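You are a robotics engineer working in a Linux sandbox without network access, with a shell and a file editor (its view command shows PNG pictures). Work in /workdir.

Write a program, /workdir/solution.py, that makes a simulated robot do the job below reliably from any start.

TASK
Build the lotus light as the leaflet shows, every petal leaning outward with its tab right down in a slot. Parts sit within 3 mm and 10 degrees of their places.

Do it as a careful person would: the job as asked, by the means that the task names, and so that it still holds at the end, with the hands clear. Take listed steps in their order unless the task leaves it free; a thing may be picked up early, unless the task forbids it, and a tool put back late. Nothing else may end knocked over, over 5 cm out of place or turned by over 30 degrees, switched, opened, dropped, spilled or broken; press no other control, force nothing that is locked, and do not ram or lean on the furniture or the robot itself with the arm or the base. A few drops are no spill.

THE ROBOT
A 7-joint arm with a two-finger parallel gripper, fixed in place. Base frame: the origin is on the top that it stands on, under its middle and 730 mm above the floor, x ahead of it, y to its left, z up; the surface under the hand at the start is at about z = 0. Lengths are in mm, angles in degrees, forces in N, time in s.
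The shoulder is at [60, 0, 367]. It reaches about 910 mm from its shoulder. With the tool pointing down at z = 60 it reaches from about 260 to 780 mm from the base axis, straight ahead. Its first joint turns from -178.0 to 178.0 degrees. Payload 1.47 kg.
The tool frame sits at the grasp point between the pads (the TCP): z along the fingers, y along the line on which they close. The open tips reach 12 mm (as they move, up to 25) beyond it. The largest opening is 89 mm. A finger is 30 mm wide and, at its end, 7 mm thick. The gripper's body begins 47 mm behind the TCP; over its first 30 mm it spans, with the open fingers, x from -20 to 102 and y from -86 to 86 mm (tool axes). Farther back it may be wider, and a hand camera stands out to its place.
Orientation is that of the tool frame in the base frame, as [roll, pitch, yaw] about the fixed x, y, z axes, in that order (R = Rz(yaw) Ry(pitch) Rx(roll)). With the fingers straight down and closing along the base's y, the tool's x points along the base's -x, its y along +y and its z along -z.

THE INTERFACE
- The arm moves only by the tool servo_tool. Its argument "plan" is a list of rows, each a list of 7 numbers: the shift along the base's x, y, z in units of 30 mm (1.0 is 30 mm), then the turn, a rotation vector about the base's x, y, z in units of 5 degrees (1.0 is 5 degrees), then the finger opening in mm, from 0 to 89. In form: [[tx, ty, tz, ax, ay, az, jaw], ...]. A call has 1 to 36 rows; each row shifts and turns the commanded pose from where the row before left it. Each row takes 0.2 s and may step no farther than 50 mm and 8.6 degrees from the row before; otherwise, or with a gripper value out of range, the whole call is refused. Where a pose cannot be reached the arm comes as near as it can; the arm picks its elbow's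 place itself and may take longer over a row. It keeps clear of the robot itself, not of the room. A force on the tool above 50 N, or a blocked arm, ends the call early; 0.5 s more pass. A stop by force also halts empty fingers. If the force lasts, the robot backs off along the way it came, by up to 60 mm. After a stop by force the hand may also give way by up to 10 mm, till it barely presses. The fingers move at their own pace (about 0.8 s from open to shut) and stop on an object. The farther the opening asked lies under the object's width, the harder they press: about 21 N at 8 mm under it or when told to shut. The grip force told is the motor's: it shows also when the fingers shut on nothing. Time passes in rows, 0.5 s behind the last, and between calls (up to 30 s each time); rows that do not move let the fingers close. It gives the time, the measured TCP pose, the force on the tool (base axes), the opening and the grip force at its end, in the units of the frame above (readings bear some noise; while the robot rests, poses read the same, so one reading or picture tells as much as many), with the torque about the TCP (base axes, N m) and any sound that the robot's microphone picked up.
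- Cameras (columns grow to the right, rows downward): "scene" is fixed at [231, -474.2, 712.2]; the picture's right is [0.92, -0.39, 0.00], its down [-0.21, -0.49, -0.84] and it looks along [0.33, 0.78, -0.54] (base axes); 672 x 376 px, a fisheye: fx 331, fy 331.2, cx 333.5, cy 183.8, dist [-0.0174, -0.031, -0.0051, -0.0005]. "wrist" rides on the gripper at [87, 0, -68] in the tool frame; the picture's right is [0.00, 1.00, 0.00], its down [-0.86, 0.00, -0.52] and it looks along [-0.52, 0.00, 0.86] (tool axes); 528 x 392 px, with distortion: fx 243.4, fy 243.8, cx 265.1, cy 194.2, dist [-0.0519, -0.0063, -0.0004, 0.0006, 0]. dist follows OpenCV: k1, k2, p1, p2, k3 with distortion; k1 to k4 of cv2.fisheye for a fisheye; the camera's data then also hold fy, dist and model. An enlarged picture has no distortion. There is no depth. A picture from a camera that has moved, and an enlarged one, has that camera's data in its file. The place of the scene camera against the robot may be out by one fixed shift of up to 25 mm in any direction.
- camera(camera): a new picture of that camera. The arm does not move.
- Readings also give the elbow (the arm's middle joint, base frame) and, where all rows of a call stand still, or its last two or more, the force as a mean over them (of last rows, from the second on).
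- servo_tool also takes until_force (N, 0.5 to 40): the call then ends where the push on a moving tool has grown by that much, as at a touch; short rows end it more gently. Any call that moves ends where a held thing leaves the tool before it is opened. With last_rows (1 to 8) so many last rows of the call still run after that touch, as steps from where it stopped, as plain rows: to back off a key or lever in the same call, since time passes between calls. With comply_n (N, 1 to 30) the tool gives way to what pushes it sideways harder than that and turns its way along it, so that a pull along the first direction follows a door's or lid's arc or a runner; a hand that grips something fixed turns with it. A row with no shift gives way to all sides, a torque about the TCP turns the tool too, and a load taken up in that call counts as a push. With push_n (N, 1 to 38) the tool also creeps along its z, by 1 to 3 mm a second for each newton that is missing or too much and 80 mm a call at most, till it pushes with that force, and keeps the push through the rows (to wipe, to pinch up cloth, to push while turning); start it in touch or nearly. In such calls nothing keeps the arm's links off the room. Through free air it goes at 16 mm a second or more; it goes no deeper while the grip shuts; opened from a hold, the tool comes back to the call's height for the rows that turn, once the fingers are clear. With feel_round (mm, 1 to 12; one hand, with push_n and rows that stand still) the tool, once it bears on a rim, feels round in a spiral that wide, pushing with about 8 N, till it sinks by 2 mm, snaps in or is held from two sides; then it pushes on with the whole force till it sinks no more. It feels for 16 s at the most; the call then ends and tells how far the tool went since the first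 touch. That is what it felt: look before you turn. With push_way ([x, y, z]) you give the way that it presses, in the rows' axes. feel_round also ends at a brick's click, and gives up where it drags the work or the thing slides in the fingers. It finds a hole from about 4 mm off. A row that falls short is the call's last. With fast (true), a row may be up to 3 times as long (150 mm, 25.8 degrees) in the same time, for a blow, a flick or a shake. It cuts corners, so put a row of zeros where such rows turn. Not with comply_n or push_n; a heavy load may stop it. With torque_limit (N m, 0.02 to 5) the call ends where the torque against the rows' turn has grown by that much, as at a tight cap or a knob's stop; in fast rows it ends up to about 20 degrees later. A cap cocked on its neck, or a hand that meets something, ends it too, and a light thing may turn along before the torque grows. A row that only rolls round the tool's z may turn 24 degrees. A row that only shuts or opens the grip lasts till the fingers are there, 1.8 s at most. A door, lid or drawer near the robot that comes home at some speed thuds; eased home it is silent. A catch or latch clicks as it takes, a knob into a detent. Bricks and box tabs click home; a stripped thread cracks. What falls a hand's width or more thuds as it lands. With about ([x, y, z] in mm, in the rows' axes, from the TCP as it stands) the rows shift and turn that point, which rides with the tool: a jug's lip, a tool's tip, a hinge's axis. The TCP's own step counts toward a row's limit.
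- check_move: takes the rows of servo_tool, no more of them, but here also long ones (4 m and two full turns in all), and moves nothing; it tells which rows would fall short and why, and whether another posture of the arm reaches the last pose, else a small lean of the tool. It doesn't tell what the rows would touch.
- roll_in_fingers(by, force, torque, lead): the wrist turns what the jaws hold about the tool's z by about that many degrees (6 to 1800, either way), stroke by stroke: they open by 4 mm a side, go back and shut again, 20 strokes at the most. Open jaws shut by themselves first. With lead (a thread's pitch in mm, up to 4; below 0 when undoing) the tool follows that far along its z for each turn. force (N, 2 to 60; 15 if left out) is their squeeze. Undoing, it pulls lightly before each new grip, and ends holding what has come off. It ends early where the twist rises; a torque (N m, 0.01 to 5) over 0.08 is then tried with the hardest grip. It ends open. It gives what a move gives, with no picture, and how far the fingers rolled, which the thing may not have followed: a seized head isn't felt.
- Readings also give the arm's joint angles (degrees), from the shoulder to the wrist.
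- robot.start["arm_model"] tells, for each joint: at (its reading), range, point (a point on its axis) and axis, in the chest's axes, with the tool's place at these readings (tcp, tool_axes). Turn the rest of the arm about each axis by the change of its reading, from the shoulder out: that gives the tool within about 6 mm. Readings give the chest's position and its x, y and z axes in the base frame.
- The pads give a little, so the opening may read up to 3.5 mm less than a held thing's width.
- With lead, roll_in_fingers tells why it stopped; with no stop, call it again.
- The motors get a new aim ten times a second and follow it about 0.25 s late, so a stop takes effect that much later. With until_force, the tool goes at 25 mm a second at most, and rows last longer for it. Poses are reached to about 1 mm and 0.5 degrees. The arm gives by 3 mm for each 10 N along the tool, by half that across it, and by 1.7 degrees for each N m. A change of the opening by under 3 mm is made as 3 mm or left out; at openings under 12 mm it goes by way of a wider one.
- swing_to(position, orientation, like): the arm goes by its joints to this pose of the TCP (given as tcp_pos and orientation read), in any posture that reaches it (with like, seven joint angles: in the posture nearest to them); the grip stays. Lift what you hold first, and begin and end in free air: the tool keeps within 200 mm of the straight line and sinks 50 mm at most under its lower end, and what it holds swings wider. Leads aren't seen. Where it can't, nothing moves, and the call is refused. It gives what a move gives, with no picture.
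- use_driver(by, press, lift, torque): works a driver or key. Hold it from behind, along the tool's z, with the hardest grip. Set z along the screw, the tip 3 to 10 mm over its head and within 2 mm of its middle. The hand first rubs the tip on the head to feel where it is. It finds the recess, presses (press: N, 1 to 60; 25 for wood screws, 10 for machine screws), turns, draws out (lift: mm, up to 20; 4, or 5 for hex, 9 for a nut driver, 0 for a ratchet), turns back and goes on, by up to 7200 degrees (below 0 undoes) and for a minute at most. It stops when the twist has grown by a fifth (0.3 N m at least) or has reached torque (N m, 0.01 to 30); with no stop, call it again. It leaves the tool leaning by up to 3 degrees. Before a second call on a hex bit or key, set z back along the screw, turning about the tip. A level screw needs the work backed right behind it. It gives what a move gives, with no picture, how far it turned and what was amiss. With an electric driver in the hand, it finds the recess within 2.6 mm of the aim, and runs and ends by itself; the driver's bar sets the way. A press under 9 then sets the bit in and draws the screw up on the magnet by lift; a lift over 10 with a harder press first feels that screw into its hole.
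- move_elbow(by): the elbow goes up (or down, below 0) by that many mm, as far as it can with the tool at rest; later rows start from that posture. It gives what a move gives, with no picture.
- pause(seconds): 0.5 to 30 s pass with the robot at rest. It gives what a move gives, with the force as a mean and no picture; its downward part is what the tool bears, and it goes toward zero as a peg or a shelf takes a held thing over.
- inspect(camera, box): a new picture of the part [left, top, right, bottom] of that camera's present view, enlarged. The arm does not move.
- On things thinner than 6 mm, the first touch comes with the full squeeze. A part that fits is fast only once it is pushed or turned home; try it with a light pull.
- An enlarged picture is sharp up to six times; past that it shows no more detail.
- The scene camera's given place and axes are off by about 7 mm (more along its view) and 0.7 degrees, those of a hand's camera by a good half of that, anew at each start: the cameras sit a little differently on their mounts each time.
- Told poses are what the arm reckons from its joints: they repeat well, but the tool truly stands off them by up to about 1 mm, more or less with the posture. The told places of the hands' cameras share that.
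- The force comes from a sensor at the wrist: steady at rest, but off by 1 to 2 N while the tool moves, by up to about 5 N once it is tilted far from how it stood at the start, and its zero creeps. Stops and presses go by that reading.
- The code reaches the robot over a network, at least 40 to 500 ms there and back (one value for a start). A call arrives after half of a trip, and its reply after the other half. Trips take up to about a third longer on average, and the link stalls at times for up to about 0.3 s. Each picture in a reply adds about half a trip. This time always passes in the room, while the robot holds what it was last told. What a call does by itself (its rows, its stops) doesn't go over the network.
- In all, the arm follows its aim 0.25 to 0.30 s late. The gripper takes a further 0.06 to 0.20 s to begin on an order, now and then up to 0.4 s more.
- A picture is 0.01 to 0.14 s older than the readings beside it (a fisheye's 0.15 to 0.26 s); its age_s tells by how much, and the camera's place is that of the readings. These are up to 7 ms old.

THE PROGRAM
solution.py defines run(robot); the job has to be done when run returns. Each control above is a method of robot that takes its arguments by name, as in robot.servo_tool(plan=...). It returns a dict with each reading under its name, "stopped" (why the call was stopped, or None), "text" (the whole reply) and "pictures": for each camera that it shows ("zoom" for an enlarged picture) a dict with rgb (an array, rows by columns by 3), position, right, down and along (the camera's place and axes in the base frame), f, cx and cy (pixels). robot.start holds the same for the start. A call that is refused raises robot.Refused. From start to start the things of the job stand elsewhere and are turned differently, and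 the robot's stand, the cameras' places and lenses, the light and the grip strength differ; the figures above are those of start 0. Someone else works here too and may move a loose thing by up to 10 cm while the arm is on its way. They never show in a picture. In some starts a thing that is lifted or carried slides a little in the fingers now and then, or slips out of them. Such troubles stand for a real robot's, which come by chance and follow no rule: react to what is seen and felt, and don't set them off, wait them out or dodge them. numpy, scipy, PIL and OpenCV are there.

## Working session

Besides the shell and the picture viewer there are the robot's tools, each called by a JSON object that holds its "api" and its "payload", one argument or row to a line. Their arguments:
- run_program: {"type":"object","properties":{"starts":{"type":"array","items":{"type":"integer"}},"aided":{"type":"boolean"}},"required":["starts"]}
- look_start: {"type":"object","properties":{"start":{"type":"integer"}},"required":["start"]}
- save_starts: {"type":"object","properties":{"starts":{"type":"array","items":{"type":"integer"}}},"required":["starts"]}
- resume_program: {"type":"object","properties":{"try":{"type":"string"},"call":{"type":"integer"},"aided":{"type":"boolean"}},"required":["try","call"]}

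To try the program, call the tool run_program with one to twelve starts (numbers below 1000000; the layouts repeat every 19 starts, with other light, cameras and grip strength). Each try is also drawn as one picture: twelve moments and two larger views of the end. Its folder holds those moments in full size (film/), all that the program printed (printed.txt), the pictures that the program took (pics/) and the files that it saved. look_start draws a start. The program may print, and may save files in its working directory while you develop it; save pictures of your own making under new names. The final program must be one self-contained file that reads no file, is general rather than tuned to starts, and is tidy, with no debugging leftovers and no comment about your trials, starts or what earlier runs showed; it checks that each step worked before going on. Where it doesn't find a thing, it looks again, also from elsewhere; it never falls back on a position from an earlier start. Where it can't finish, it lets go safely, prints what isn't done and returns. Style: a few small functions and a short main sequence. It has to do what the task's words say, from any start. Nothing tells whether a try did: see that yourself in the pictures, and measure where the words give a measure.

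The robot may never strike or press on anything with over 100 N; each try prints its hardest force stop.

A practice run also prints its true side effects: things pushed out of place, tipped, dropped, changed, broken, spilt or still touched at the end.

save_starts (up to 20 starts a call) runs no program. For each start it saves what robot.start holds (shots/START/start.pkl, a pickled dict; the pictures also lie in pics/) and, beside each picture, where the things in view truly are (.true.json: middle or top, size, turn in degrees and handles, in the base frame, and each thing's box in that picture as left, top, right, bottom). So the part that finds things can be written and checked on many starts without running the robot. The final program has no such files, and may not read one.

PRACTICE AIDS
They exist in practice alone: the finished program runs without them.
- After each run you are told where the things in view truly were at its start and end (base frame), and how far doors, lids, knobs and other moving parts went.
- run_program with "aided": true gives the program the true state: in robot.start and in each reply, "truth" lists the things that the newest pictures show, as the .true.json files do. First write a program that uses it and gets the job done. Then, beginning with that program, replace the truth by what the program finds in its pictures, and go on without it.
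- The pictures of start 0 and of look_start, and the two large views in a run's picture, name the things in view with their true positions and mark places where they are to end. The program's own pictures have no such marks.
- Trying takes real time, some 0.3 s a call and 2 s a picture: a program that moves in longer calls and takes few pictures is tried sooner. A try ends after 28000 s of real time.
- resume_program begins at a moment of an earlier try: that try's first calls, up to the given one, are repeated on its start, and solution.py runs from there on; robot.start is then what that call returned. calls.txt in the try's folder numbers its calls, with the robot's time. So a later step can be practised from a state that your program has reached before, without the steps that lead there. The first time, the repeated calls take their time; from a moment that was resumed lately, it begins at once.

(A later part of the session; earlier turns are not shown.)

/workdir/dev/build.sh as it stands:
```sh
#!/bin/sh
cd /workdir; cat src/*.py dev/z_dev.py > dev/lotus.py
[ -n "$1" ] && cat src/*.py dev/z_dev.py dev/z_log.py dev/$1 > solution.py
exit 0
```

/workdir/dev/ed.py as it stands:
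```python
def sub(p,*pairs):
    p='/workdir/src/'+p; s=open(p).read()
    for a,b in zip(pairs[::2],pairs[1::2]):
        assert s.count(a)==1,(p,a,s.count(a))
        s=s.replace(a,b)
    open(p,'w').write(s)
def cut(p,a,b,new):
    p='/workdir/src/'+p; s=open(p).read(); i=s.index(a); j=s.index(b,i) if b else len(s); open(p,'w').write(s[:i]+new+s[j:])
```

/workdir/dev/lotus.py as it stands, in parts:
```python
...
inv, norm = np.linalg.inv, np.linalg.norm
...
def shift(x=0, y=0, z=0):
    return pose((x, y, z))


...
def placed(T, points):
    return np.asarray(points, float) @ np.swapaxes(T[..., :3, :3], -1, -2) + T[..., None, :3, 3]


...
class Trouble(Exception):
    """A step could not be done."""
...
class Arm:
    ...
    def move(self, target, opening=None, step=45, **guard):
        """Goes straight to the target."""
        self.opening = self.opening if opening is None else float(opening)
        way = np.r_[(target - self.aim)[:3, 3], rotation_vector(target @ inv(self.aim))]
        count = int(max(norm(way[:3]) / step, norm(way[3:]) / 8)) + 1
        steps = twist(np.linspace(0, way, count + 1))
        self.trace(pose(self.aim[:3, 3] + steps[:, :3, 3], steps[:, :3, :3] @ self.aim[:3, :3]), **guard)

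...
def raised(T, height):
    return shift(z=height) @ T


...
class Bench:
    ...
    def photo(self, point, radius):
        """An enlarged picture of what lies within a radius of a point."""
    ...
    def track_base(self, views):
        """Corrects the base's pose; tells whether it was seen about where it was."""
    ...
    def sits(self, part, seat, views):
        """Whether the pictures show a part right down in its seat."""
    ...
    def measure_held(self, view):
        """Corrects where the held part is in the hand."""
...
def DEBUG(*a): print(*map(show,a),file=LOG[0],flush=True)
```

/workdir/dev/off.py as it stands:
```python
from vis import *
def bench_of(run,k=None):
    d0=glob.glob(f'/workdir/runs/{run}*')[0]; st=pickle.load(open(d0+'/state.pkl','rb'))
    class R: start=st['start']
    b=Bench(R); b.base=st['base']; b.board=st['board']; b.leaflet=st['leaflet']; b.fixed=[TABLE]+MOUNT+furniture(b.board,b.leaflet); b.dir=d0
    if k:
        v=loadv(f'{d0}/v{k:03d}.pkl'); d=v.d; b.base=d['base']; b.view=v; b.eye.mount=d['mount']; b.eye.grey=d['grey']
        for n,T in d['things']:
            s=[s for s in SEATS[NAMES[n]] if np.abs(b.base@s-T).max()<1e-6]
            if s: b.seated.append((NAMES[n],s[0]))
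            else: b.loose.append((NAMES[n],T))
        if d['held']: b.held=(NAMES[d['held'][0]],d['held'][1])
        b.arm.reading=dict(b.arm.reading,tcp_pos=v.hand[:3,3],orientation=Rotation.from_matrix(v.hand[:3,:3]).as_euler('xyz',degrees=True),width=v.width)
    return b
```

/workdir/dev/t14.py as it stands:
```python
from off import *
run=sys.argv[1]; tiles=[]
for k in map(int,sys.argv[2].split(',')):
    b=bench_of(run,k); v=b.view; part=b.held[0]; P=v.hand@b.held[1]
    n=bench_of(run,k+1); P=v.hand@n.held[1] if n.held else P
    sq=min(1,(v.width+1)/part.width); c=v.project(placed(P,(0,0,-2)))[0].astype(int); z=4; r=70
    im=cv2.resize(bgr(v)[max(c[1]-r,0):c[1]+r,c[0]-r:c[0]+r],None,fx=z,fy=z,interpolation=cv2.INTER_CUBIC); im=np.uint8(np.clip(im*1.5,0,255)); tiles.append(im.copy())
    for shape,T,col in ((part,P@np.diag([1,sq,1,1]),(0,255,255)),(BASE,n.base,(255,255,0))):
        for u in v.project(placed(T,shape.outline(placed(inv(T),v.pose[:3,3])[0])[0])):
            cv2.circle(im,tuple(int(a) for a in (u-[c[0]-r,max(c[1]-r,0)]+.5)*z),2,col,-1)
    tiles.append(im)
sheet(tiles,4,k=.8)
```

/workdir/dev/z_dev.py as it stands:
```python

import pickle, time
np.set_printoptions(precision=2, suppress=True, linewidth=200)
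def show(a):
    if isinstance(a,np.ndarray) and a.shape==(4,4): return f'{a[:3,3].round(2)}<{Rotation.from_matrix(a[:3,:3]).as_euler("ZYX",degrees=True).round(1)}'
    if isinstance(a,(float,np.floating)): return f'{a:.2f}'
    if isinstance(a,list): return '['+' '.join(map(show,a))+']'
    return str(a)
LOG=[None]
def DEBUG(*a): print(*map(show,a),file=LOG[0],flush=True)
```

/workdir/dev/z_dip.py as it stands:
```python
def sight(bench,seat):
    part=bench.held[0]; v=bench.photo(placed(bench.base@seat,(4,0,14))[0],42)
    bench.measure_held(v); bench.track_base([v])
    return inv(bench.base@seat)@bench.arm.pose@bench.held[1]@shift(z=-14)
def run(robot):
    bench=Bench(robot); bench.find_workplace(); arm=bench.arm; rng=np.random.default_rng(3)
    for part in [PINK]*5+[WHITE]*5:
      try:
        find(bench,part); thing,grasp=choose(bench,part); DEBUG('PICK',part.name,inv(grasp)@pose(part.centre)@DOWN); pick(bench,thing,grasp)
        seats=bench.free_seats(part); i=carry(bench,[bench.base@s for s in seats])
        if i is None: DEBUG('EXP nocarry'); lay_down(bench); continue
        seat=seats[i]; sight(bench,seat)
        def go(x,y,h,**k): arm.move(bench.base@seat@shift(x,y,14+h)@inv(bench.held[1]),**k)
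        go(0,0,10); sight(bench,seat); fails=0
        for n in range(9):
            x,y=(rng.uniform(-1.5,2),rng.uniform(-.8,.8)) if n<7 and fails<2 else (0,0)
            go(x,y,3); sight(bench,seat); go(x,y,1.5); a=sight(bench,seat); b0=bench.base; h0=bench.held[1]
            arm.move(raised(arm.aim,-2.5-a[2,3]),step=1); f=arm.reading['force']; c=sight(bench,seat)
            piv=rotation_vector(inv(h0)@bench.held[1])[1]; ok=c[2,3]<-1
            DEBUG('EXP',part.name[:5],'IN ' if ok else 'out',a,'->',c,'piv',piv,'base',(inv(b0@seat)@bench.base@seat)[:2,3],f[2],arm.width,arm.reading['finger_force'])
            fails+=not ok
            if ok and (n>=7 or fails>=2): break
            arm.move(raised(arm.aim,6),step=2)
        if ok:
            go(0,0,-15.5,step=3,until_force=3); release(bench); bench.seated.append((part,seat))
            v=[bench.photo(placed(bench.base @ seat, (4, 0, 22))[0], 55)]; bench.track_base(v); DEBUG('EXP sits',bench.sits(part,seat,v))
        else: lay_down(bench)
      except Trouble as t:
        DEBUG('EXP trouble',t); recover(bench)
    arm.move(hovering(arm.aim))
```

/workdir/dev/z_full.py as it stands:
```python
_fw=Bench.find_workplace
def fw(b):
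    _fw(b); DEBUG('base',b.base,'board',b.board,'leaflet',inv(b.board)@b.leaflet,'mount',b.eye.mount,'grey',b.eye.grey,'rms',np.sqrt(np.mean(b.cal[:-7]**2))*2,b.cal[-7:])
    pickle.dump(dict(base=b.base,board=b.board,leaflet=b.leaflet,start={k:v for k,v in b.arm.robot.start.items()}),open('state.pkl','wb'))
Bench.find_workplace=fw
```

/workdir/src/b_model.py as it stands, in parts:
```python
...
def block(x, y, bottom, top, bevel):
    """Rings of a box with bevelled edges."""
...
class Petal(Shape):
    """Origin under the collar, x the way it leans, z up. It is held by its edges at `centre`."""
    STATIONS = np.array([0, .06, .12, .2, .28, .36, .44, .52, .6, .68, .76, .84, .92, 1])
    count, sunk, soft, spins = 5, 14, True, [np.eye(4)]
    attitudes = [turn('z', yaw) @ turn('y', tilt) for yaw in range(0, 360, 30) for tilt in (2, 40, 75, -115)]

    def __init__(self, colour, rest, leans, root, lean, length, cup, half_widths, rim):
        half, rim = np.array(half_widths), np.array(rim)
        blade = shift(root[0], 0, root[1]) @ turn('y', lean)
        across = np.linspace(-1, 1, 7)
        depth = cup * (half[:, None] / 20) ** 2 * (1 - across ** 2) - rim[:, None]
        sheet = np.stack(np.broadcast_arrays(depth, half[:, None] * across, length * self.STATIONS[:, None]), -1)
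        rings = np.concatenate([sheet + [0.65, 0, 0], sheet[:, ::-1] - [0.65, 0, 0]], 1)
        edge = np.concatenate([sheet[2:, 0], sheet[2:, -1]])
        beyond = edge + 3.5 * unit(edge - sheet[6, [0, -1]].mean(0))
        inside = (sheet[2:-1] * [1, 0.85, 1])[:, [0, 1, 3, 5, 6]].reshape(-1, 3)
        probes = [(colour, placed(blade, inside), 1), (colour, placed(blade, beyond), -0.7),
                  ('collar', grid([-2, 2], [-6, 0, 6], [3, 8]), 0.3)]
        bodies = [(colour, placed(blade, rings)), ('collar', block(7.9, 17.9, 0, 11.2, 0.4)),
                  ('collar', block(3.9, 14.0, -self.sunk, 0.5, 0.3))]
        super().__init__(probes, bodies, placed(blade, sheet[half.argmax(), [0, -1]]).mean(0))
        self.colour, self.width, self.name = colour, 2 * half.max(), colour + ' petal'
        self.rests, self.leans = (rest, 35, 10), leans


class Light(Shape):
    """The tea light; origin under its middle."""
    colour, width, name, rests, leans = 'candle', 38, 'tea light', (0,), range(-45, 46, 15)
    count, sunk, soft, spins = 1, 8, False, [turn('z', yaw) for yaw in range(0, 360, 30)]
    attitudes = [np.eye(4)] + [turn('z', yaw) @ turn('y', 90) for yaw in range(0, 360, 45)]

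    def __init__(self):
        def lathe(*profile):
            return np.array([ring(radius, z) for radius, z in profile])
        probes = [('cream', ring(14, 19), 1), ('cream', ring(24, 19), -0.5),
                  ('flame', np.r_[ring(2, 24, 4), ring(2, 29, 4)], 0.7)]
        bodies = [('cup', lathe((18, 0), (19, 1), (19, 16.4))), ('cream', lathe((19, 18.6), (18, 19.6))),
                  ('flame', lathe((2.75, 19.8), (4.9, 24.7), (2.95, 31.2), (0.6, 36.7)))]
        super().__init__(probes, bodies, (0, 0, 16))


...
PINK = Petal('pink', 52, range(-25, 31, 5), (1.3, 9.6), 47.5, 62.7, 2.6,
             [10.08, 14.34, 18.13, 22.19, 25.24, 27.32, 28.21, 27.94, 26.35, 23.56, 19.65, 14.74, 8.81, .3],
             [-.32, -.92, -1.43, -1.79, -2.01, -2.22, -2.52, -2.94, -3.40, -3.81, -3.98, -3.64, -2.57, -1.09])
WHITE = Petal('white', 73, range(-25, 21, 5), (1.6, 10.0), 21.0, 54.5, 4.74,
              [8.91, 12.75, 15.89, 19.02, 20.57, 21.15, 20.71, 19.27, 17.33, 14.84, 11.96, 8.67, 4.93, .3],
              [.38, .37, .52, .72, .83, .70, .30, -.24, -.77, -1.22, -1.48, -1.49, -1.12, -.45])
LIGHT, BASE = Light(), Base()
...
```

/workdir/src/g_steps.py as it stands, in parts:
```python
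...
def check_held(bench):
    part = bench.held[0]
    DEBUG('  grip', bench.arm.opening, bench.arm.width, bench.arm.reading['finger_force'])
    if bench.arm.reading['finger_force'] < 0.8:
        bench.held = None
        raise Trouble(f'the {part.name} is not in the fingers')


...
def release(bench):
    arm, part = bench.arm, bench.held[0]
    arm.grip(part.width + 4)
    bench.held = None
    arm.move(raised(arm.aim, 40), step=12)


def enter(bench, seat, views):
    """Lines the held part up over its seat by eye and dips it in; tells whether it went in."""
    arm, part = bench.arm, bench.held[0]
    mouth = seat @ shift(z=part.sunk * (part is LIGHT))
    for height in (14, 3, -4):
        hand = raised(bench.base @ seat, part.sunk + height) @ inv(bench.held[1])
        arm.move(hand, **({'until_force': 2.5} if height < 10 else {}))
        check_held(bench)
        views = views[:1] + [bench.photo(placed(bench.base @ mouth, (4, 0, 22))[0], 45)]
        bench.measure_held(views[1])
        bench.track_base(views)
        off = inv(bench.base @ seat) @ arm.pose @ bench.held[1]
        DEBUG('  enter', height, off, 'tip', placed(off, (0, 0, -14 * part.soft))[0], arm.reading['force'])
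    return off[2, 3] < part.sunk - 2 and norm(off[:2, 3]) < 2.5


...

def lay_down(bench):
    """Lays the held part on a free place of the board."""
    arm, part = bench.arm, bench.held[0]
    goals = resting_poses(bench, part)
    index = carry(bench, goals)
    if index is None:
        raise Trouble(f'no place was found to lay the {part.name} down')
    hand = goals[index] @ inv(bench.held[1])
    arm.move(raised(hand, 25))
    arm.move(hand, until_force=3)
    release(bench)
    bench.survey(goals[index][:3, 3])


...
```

View /tmp/m1.png

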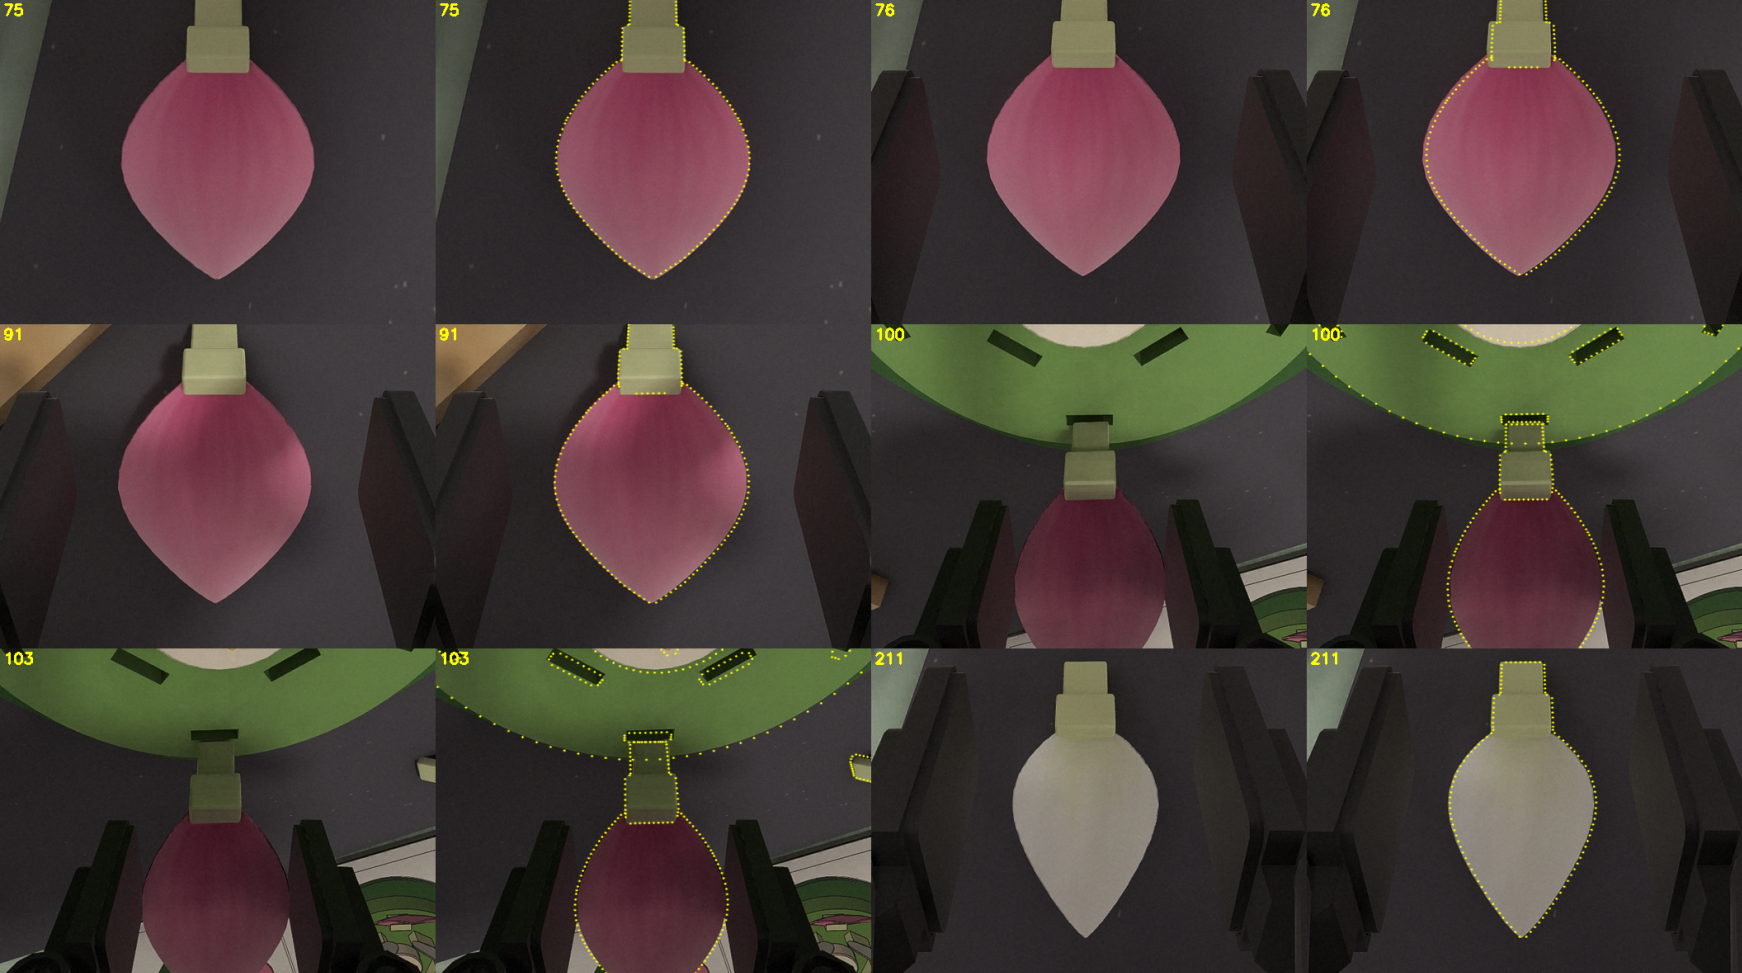

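```bash
cd /workdir && ls runs/021_start9 | wc -l; ls runs/021_start9 | head -12; ls runs/021_start9 | tail -3; du -sh runs/021_start9 runs/018_start9; ls runs/018_start9 | wc -l; df -h /workdir | tail -1; tail -3 dev/z_log.py | cut -c1-200; grep -n "^base\|state" runs/021_start9/log.txt dev/z_log.py | head
```

```text
176
calls.txt
film
film.png
log.txt
pics
printed.txt
solution.py
v001.pkl
v002.pkl
v003.pkl
v004.pkl
v005.pkl
v167.pkl
v168.pkl
v169.pkl
152M	runs/021_start9
195M	runs/018_start9
223
/dev/vda        252G  2.8G   79G   4% /
def can_reach(self,T):
    ok=_cr(self,T); DEBUG('  reach',ok,self.joints.round()); return ok
Arm.can_reach=can_reach
```

```bash
cd /workdir && cat dev/z_full.py >> dev/z_log.py && : > dev/z_full.py && cp runs/018_start9/state.pkl runs/021_start9/ && cd dev && python t14.py 021 17,19,20,22
```

```text
(no output)
```

View /tmp/m1.png

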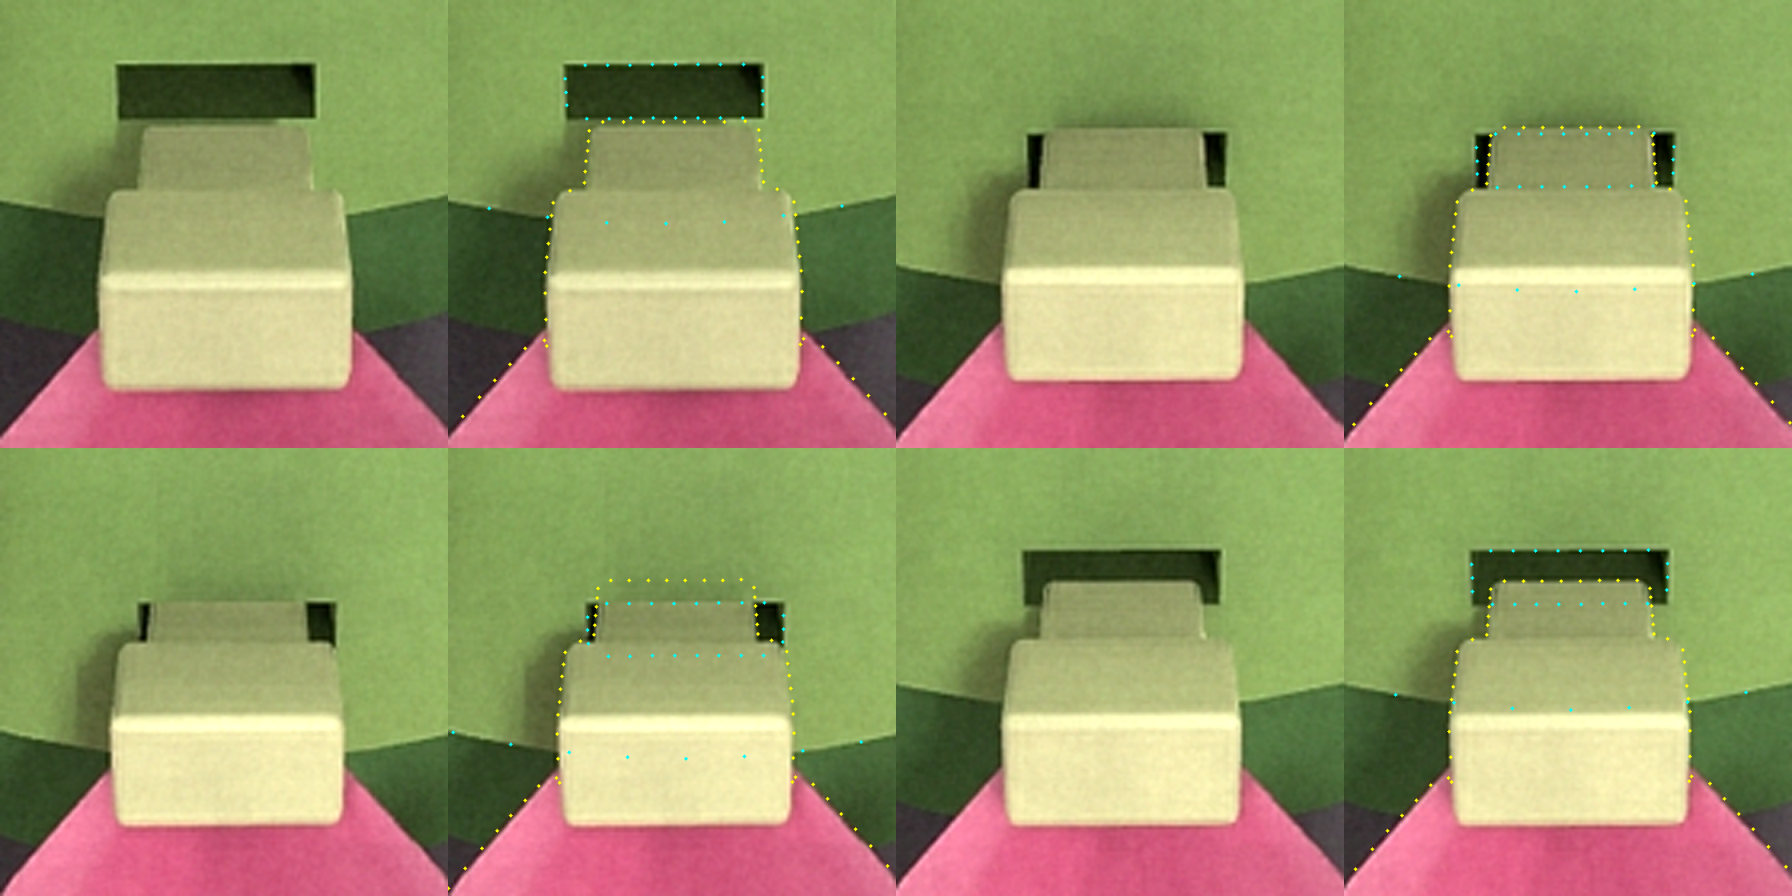

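```bash
cd /workdir && python - <<'E'
import sys; sys.path.insert(0,'dev')
from ed import *
cut('g_steps.py','def enter(bench','def lay_down','''def foot_offset(bench, seat):
    """Looks at the held part and its seat; gives where the part's foot is from the seat's mouth."""
    part = bench.held[0]
    check_held(bench)
    mouth = bench.base @ seat @ shift(z=part.sunk - part.tab)
    view = bench.photo(placed(mouth, (4, 0, 14))[0], 44)
    bench.measure_held(view)
    if not bench.track_base([view]):
        raise Trouble('the base is no longer where it was')
    foot = bench.arm.pose @ bench.held[1] @ shift(z=-part.tab)
    DEBUG('  foot', inv(bench.base @ seat @ shift(z=part.sunk - part.tab)) @ foot, bench.arm.reading['force'])
    return (inv(bench.base @ seat) @ foot)[:3, 3] - (0, 0, part.sunk - part.tab)


def lower(bench, seat, height, **manner):
    """Brings the held part in line with its seat, with its foot so high above the seat's mouth."""
    part, in_hand = bench.held
    bench.arm.move(raised(bench.base @ seat, part.sunk + height) @ inv(in_hand), **manner)


def enter(bench, seat):
    """Lines the held part up over its seat by eye and dips it in; tells whether it went in."""
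    lower(bench, seat, 14)
    foot_offset(bench, seat)
    for _ in range(3):
        lower(bench, seat, 2.5, step=6)
        if norm(foot_offset(bench, seat)[:2]) < 1:
            break
    lower(bench, seat, -4, step=1.5, until_force=3)
    offset = foot_offset(bench, seat)
    return offset[2] < -1.2 and norm(offset[:2]) < 2.5


def insert(bench, seat):
    """Puts the held part right down into the seat below it, lets go and checks it."""
    arm, part = bench.arm, bench.held[0]
    if not bench.track_base([bench.photo(bench.base[:3, 3], 85)]):
        raise Trouble('the base is no longer where it was')
    for _ in range(3):
        if enter(bench, seat):
            break
        arm.move(raised(arm.aim, 10), step=4)
    else:
        raise Trouble(f'the {part.name} did not go into its seat')
    lower(bench, seat, -part.sunk - 1.5, step=3, until_force=3)
    DEBUG('  home', inv(bench.base @ seat) @ arm.pose @ bench.held[1], arm.reading['force'], arm.width, arm.reading['finger_force'])
    release(bench)
    views = [bench.photo(placed(bench.base @ seat, (4, 0, 22))[0], 55)]
    bench.seated.append((part, seat))
    if not (bench.track_base(views) and bench.sits(part, seat, views)):
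        bench.seated.pop()
        raise Trouble(f'the {part.name} does not sit right')


''')
sub('b_model.py',"count, sunk, soft, spins = 5, 14, True, [np.eye(4)]","count, sunk, tab, soft, spins = 5, 14, 14, True, [np.eye(4)]",
"count, sunk, soft, spins = 1, 8, False,","count, sunk, tab, soft, spins = 1, 8, 0, False,",
"block(3.9, 14.0, -self.sunk, 0.5, 0.3)","block(3.9, 14.0, -self.tab, 1, 0.55)")
s=open('dev/z_dip.py').read()
s=s.replace("for part in [PINK]*5+[WHITE]*5:","for part in [LIGHT]+[PINK]*5+[WHITE]*5:").replace("seat=seats[i]; sight(bench,seat)","seat=seats[i]\n        if part is not WHITE: insert(bench,seat); continue\n        bench.track_base([bench.photo(bench.base[:3,3],85)])").replace("ok=c[2,3]<-1","ok=c[2,3]<-.7")
open('dev/z_dip.py','w').write(s)
E
dev/build.sh z_dip.py
```

```text
(no output)
```

{"api": "run_program", "payload": {
  "starts": [9]
}}

```text
start 9: the program ran to its end; ended at 857 s after 600 calls; force stops 0; side effects: none; picture: runs/022_start9/film.png
truly, at the start (base frame, mm): electric tea light middle [440.0, -120.0, 25.0], turned -164.0 degrees; pink lotus petal middle [224.0, 247.0, 40.0], turned -90.0 degrees; pink lotus petal middle [314.0, 247.0, 40.0], turned -90.0 degrees; pink lotus petal middle [404.0, 247.0, 40.0], turned -90.0 degrees; pink lotus petal middle [269.0, 137.0, 40.0], turned -90.0 degrees; pink lotus petal middle [359.0, 137.0, 40.0], turned -90.0 degrees; white lotus petal middle [224.0, -440.0, 45.0], turned -90.0 degrees; white lotus petal middle [314.0, -440.0, 45.0], turned -90.0 degrees; white lotus petal middle [404.0, -440.0, 45.0], turned -90.0 degrees; white lotus petal middle [269.0, -340.0, 45.0], turned -90.0 degrees; white lotus petal middle [359.0, -340.0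, 45.0], turned -90.0 degrees; lotus base middle [289.0, -100.0, 16.0], turned -90.0 degrees; lotus project board middle [324.0, -100.0, 11.0], turned -90.0 degrees; lotus leaflet middle [589.0, -100.0, 133.0], turned -90.0 degrees
truly, at the end (base frame, mm): electric tea light middle [289.0, -100.0, 37.0], turned -166.0 degrees; pink lotus petal middle [351.0, -144.0, 44.0], turned -36.0 degrees; pink lotus petal middle [266.0, -172.0, 44.0], turned -108.0 degrees; pink lotus petal middle [213.0, -100.0, 44.0], turned -180.0 degrees; pink lotus petal middle [350.0, -55.0, 44.0], turned 36.0 degrees; pink lotus petal middle [266.0, -28.0, 44.0], turned 108.0 degrees; white lotus petal middle [302.0, -59.0, 49.0], turned 72.0 degrees; white lotus petal middle [254.0, -125.0, 49.0], turned -144.0 degrees; white lotus petal middle [422.0, 97.0, 10.0], turned 102.0 degrees; white lotus petal middle [332.0, -100.0, 49.0], turned 0.0 degrees; white lotus petal middle [303.0, -141.0, 49.0], turned -72.0 degrees; lotus base middle [289.0, -100.0, 16.0], turned -90.0 degrees; lotus project board middle [324.0, -100.0, 11.0], turned -90.0 degrees; lotus leaflet middle [589.0, -100.0, 133.0], turned -90.0 degrees
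```

```bash
cd /workdir && grep "^EXP\|closed\|SWING\|move\|sits\|PICK\|foot\|home" runs/022_start9/log.txt | cut -c1-180
```

```text
PICK tea light [ 6.    0.   18.06]<[-150.   -0.    0.]
  closed 37.60 24.00 [0.20 -0.10 0.20]
SWING False [  62.   19.  -98.  145. -151.  -42.   91.] [-18.  -1.  -0. 143.  -0.  38. -50.] [-18.  -1.  -0. 143.  -0.  38. -50.] None
SWING False [  62.   19.  -98.  145. -151.  -42.   91.] [ 17. -45. -50. 169. -42.  53. -24.] [ 17. -45. -50. 169. -42.  53. -24.] None
  foot [-0.25  0.17 14.06]<[-0.  -0.1 -0.2] [0.30 0.20 -0.20]
  foot [0.04 0.2  1.89]<[ 0.2 -0.1 -0.1] [0.50 -0.30 -0.20]
  foot [ 0.2  -0.33 -3.73]<[ 0.2  0.  -0.2] [0.00 -0.30 -0.20]
  move 96.00 short by [ 0.23 -0.22  2.18] stopped in row 2: the force on the tool changed by as much as was aske []
  home [ 0.2  -0.32  0.67]<[ 0.2  0.  -0.2] [-0.20 -0.30 1.50] 37.60 23.80
  sits tea light [ 0.28 -0.19  0.85]<[ 0.2  0.2 -0.1] 0.88
PICK pink petal [-5.   0.  12.5]<[ 0. -5.  0.]
  closed 48.00 3.20 [0.50 -1.10 1.80]
SWING False [-60.  18.  39. 124. 165. -46.  25.] [ 23. -27.  37. 165.  33.  37. -59.] [ 23. -27.  37. 165.  33.  37. -59.] None
  foot [ 0.    0.3  13.78]<[-0.2 -0.  -0.1] [0.40 0.00 0.30]
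  foot [ 0.23 -0.23  3.41]<[-0.2 -0.1 -0.1] [0.10 0.00 0.00]
  foot [-0.66 -0.15 -3.5 ]<[-0.1  1.2 -0. ] [0.30 0.00 -0.10]
  move 156.40 short by [ 0.4  -0.52  0.88] stopped in row 4: the force on the tool changed by as much as was aske []
  home [ 0.67 -0.2  -0.64]<[-0.  -0.1 -0. ] [0.80 -0.10 0.80] 48.00 3.00
  sits pink petal [ 0.8   0.33 -0.04]<[0.2 1.9 0.4] 0.85
PICK pink petal [-5.   0.  12.5]<[  0. -10.   0.]
  closed 55.50 28.20 [0.20 -0.20 0.10]
  closed 46.80 3.00 [0.20 -1.00 0.60]
SWING False [-10. -15.   4. 157.  -9.  45. 143.] [  -7.   -5.   23.  148. -157.  -35.   87.] [  -7.   -5.   23.  148. -157.  -35.   87.] None
  foot [-1.35  0.93 14.74]<[0.2 2.8 0.1] [-0.20 -0.70 0.40]
  foot [ 1.98 -0.4   1.47]<[-0.1 -3.2 -0.2] [0.50 -0.70 0.10]
  foot [-1.63  0.13  3.26]<[-0.1  2.1  0.2] [0.60 -0.30 0.00]
  foot [-1.94  0.18  3.87]<[-0.   2.9  0.3] [0.60 -0.40 -0.20]
  foot [-1.32 -0.14 -3.43]<[-0.   1.2 -0.1] [0.30 -0.10 0.30]
  move 216.80 short by [0.88 1.21 1.05] stopped in row 4: the force on the tool changed by as much as was aske []
  home [ 1.28  0.33 -0.38]<[ 0.1  0.2 -0.2] [0.30 -0.30 1.00] 46.80 3.20
  sits pink petal [0.86 0.19 0.02]<[-0.1  1.4 -0.1] 0.85
PICK pink petal [-5.   0.  12.5]<[ 0. -5.  0.]
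  closed 55.50 28.10 [-0.30 -0.60 0.10]
  closed 55.20 28.00 [-1.00 1.50 -0.30]
  move 254.10 short by [ 0.7   0.01 -0.01] stopped in row 1: the held thing left the tool; the commanded pose is  []
  closed 46.80 2.70 [0.20 -0.70 1.50]
  foot [-1.4   0.47 14.2 ]<[-0.1  0.2  0.2] [0.40 0.00 -0.10]
  foot [ 0.87 -0.4   1.93]<[-0.1 -0.3 -0.1] [0.00 -0.20 0.30]
  foot [-1.41  0.   -2.94]<[-0.1  1.9 -0. ] [0.70 -0.20 0.30]
  move 275.80 short by [-0.05 -0.46  1.3 ] stopped in row 4: the force on the tool changed by as much as was aske []
  home [ 0.37 -0.1  -0.16]<[ 0.2  0.1 -0.2] [0.00 -0.30 0.30] 46.80 3.30
  sits pink petal [ 1.06 -0.34 -0.48]<[0.1 1.4 0.3] 0.85
PICK pink petal [-5.   0.  12.5]<[  0. -10.   0.]
  closed 55.50 27.20 [-0.10 -0.20 -0.30]
  move 301.10 short by [-0.6   0.98 -0.14] stopped in row 1: the held thing left the tool; the commanded pose is  []
  closed 54.80 28.10 [-0.10 -0.70 0.00]
  closed 45.60 4.20 [0.70 -2.00 3.40]
  foot [-0.13  1.07 13.77]<[-0.1  0.4  0.2] [0.10 -0.40 0.10]
  foot [0.27 0.08 2.89]<[-0.1  0.4  0.1] [0.40 -0.30 -0.40]
  foot [-0.86 -0.21 -2.9 ]<[-0.   1.5  0.2] [0.70 -0.30 0.30]
  move 333.80 short by [0.18 0.16 1.16] stopped in row 4: the force on the tool changed by as much as was aske []
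  home [ 0.09 -0.28 -0.34]<[-0.1  0.  -0.1] [-0.10 -0.10 0.10] 45.20 3.80
  sits pink petal [ 0.51 -0.29  0.33]<[-0.   2.6  0.1] 0.90
PICK pink petal [-5.   0.  12.5]<[ 0. 15.  0.]
  closed 47.60 2.20 [0.40 -0.40 -0.50]
  foot [-0.02 -0.56 14.75]<[-0.1  0.2 -0.3] [0.40 -0.50 0.00]
  foot [0.2  0.45 2.43]<[ 0.2 -0.1  0.3] [0.70 0.00 -0.20]
  foot [-1.65  0.26 -2.77]<[0.3 2.  0.4] [0.40 -0.20 -0.30]
  move 371.90 short by [-0.33  0.18  1.18] stopped in row 5: the force on the tool changed by as much as was aske []
  home [ 0.17 -0.16 -0.25]<[0.2 0.3 0.1] [-0.10 -0.10 -0.20] 47.60 2.10
  sits pink petal [0.73 0.21 0.16]<[0.1 2.2 0.3] 0.84
PICK white petal [-5.    0.   14.62]<[ 0. -5.  0.]
  closed 34.00 4.00 [0.70 -0.90 1.90]
EXP white IN  [-1.66 -0.66  1.52]<[-0.3  0.3  0. ] -> [-0.67 -0.66 -2.74]<[-0.2 -0.5  0. ] piv -0.76 base [0.24 0.31] 0.10 34.00 3.90
EXP white out [2.   0.39 0.8 ]<[-0.2 -0.2  0. ] -> [ 2.06  0.33 -0.16]<[0.  0.6 0. ] piv 0.89 base [0.21 0.11] 2.30 34.00 3.60
EXP white IN  [-1.11 -0.44  1.45]<[ 0.1 -0.3 -0.1] -> [-0.24 -0.45 -3.27]<[ 0.1 -1.2 -0.1] piv -0.93 base [ 0.1  -0.11] 0.00 34.00 3.50
EXP white IN  [ 0.83 -0.32  1.54]<[ 0.  -0.1 -0.3] -> [ 0.4  -0.18 -2.17]<[ 0.1  0.3 -0.2] piv 0.41 base [-0.06 -0.29] -0.30 34.00 3.60
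EXP white IN  [ 1.27 -0.91  1.46]<[0.  0.2 0.3] -> [ 0.59 -0.85 -2.19]<[0.1 1.1 0.2] piv 0.96 base [ 0.18 -0.17] -0.10 34.00 3.60
EXP white IN  [-0.47  0.09  0.97]<[ 0.1  0.  -0.3] -> [-1.39  0.25 -1.74]<[ 0.1  1.5 -0.2] piv 1.51 base [-0.17 -0.1 ] -0.50 34.00 4.30
EXP white IN  [ 0.06 -0.01  1.17]<[-0.   0.3 -0.3] -> [ 0.09  0.05 -2.72]<[ 0.   0.4 -0.2] piv -0.05 base [-0.43  0.04] -0.60 34.00 3.60
EXP white IN  [0.29 0.45 1.38]<[-0.1 -0.   0.1] -> [-0.37  0.49 -2.35]<[-0.1  0.8  0.1] piv 0.83 base [-0.35 -0.05] -0.50 34.00 3.80
  sits white petal [ 0.49 -0.27  1.16]<[ 0.  1. -0.] 0.76
EXP sits True
PICK white petal [ 6.    0.   14.62]<[0. 0. 0.]
  closed 34.00 4.10 [0.80 -0.30 0.10]
EXP white IN  [1.04 1.2  1.59]<[ 0.1  0.1 -0.1] -> [ 0.02  0.87 -2.7 ]<[ 0.   1.4 -0.1] piv 1.29 base [0.   0.03] -0.10 34.00 3.80
EXP white IN  [-0.38  0.02  1.98]<[ 0.1  0.  -0.2] -> [-0.28 -0.13 -3.15]<[-0.1  0.3 -0.3] piv 0.26 base [-0.18  0.01] -0.20 34.00 3.60
EXP white IN  [ 0.8  -0.87  1.31]<[ 0.  -0.2 -0.2] -> [ 0.15 -0.78 -2.44]<[-0.   1.1 -0.3] piv 1.26 base [0.08 0.02] 0.10 34.00 3.90
EXP white IN  [-1.19  0.89  1.5 ]<[ 0.1 -0.1  0. ] -> [-0.41  1.08 -2.19]<[ 0.1 -0.7  0. ] piv -0.43 base [0.03 0.17] 0.10 34.00 3.70
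EXP white IN  [-0.57  0.31  1.08]<[0.  0.1 0.2] -> [-0.24 -0.06 -2.45]<[-0.   0.2  0.2] piv 0.14 base [-0.06  0.2 ] -0.60 34.00 4.00
EXP white IN  [1.4  0.17 1.18]<[-0.1 -0.  -0. ] -> [ 0.58  0.1  -1.46]<[-0.   1.3  0. ] piv 1.31 base [0.18 0.23] 0.10 34.00 3.90
EXP white IN  [0.57 0.41 1.37]<[-0.1 -0.2 -0.1] -> [ 0.    0.41 -1.66]<[ 0.   0.6 -0.1] piv 0.82 base [-0.14 -0.05] -0.40 34.00 3.40
EXP white IN  [-0.44  0.2   1.37]<[-0.  -0.1 -0. ] -> [-0.33 -0.05 -2.  ]<[-0.1  0.7 -0.1] piv 0.85 base [0.16 0.16] -0.50 34.00 3.00
  move 568.90 short by [-0.15 -0.61  0.75] stopped in row 5: the force on the tool changed by as much as was aske []
  sits white petal [ 0.32 -0.18  0.77]<[0.  0.4 0.1] 0.90
EXP sits True
PICK white petal [ 6.    0.   14.62]<[0. 5. 0.]
  closed 33.20 4.60 [0.20 0.00 -0.40]
SWING False [-105.   18.   95.  143.  161.  -39.  -67.] [ -75.   10.    5.  130.   -3.   37. -157.] [ -75.   10.    5.  130.   -3.   37. -157.] None
SWING False [-105.   18.   95.  143.  161.  -39.  -67.] [-54. -40.  42. 169.  42.  52.  60.] [-54. -40.  42. 169.  42.  52.  60.] None
EXP white IN  [-1.94  0.48  2.13]<[0.  1.3 0.2] -> [-0.86  0.6  -3.23]<[-0.3 -0.7  0.1] piv -2.05 base [0.16 0.18] 0.00 33.20 4.30
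EXP white IN  [ 0.41 -0.52  1.3 ]<[-0.2 -0.2 -0.3] -> [-0.35 -0.71 -2.16]<[-0.4  0.8 -0.4] piv 1.02 base [-0.47 -0.11] -0.20 33.20 3.90
  move 643.10 short by [ 0.08 -0.01  1.8 ] stopped in row 1: the arm was blocked (arm near the robot's body); the []
EXP white IN  [1.17 0.56 3.23]<[ 0.5 -0.4  0.1] -> [-0.38  0.04 -2.06]<[0.1 1.7 0. ] piv 2.11 base [-0.06 -0.11] -0.20 33.20 4.00
EXP white IN  [-1.13 -0.12  1.19]<[-0.5 -0.   0.2] -> [-0.67 -0.08 -2.46]<[-0.5 -0.   0.1] piv -0.03 base [-0.03 -0.21] -0.40 33.20 4.70
EXP white IN  [0.01 0.62 2.01]<[ 0.2 -0.1  0. ] -> [-0.47  0.47 -2.7 ]<[ 0.1  0.5 -0. ] piv 0.65 base [ 0.08 -0.09] -0.10 33.20 4.30
EXP white IN  [ 1.35 -0.63  1.18]<[-0.2 -0.3  0.1] -> [-0.09 -0.08 -2.35]<[-0.2  0.9  0.1] piv 1.20 base [-0.06 -0.32] -0.20 33.20 4.30
  move 677.80 short by [-0.22 -0.61 -0.12] stopped in row 5: the held thing left the tool; the commanded pose is  []
EXP white IN  [ 1.49 -0.03  1.78]<[ 0.1 -0.1 -0.2] -> [  9.31   1.6  -15.38]<[  1.  -10.7   1.4] piv -10.62 base [-0.7  -0.43] -0.30 34.40 5.20
EXP white IN  [-1.01  0.48  0.88]<[-0.2  1.6 -0. ] -> [-0.09  0.57 -2.4 ]<[-0.2  0.4 -0.1] piv -1.23 base [-0.18  0.12] -0.40 33.50 2.90
  move 689.80 short by [ 0.64 -0.11  1.51] stopped in row 5: the force on the tool changed by as much as was aske []
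  sits white petal [0.5  0.22 1.13]<[-0.1  1.2 -0. ] 0.84
EXP sits True
PICK white petal [ 6.    0.   14.62]<[0. 5. 0.]
  closed 34.00 3.50 [0.50 0.30 -0.30]
SWING False [  62.   17. -100.  145. -162.  -40.   92.] [ -58.   17.   -2.  121.   -1.   40. -150.] [ -58.   17.   -2.  121.   -1.   40. -150.] None
SWING False [  62.   17. -100.  145. -162.  -40.   92.] [-11. -38. -24. 172. -26.  49. -47.] [-11. -38. -24. 172. -26.  49. -47.] None
EXP white IN  [0.53 0.02 0.96]<[-0.1  0.4 -0.2] -> [-0.16  0.05 -2.02]<[-0.3  2.1 -0.3] piv 1.76 base [0.14 0.08] -0.30 34.00 3.40
EXP white IN  [0.49 0.24 0.75]<[-0.2 -0.1  0.2] -> [-0.33  0.27 -1.64]<[-0.2  0.9  0.2] piv 1.09 base [ 0.12 -0.18] -0.10 34.00 3.90
EXP white IN  [ 1.37 -0.01  1.73]<[-0.   0.   0.2] -> [-0.35 -0.17 -1.74]<[0.  3.3 0.1] piv 3.26 base [-0.05 -0.09] -0.20 34.00 3.60
EXP white IN  [ 2.09 -0.57  1.94]<[ 0.1 -0.1  0. ] -> [ 2.06  0.1  -0.75]<[0.7 0.4 0.4] piv 0.51 base [ 0.03 -0.52] 4.90 34.00 4.00
EXP white IN  [ 0.22 -1.16  1.48]<[-0.3  0.1 -0.3] -> [-1.05 -1.09 -2.27]<[-0.4  1.7 -0.3] piv 1.64 base [ 0.02 -0.18] -0.40 34.00 3.20
EXP white IN  [ 0.84 -0.24  1.69]<[0.2 0.  0.1] -> [-0.64 -0.38 -2.08]<[0.2 1.7 0.1] piv 1.62 base [-0.17  0.26] -0.30 34.00 3.10
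EXP white IN  [ 1.99 -0.12  1.55]<[ 0.2 -0.   0.2] -> [-0.35 -0.08 -1.88]<[0.2 2.6 0.1] piv 2.62 base [-0.05  0.14] -0.40 34.00 3.40
EXP white IN  [0.14 0.19 0.9 ]<[ 0.1 -0.4 -0. ] -> [-1.02 -0.27 -2.08]<[-0.   1.3 -0.1] piv 1.71 base [ 0.22 -0.  ] -0.30 34.00 3.70
  move 790.30 short by [ 0.18 -0.4   3.22] stopped in row 5: the force on the tool changed by as much as was aske []
  sits white petal [ 0.67 -0.23  0.72]<[-0.2  0.8  0. ] 0.88
EXP sits True
PICK white petal [ 6.    0.   14.62]<[ 0. -5.  0.]
  closed 41.20 27.70 [-0.70 2.40 -0.40]
  closed 31.60 5.80 [0.20 -0.40 1.70]
EXP nocarry
```

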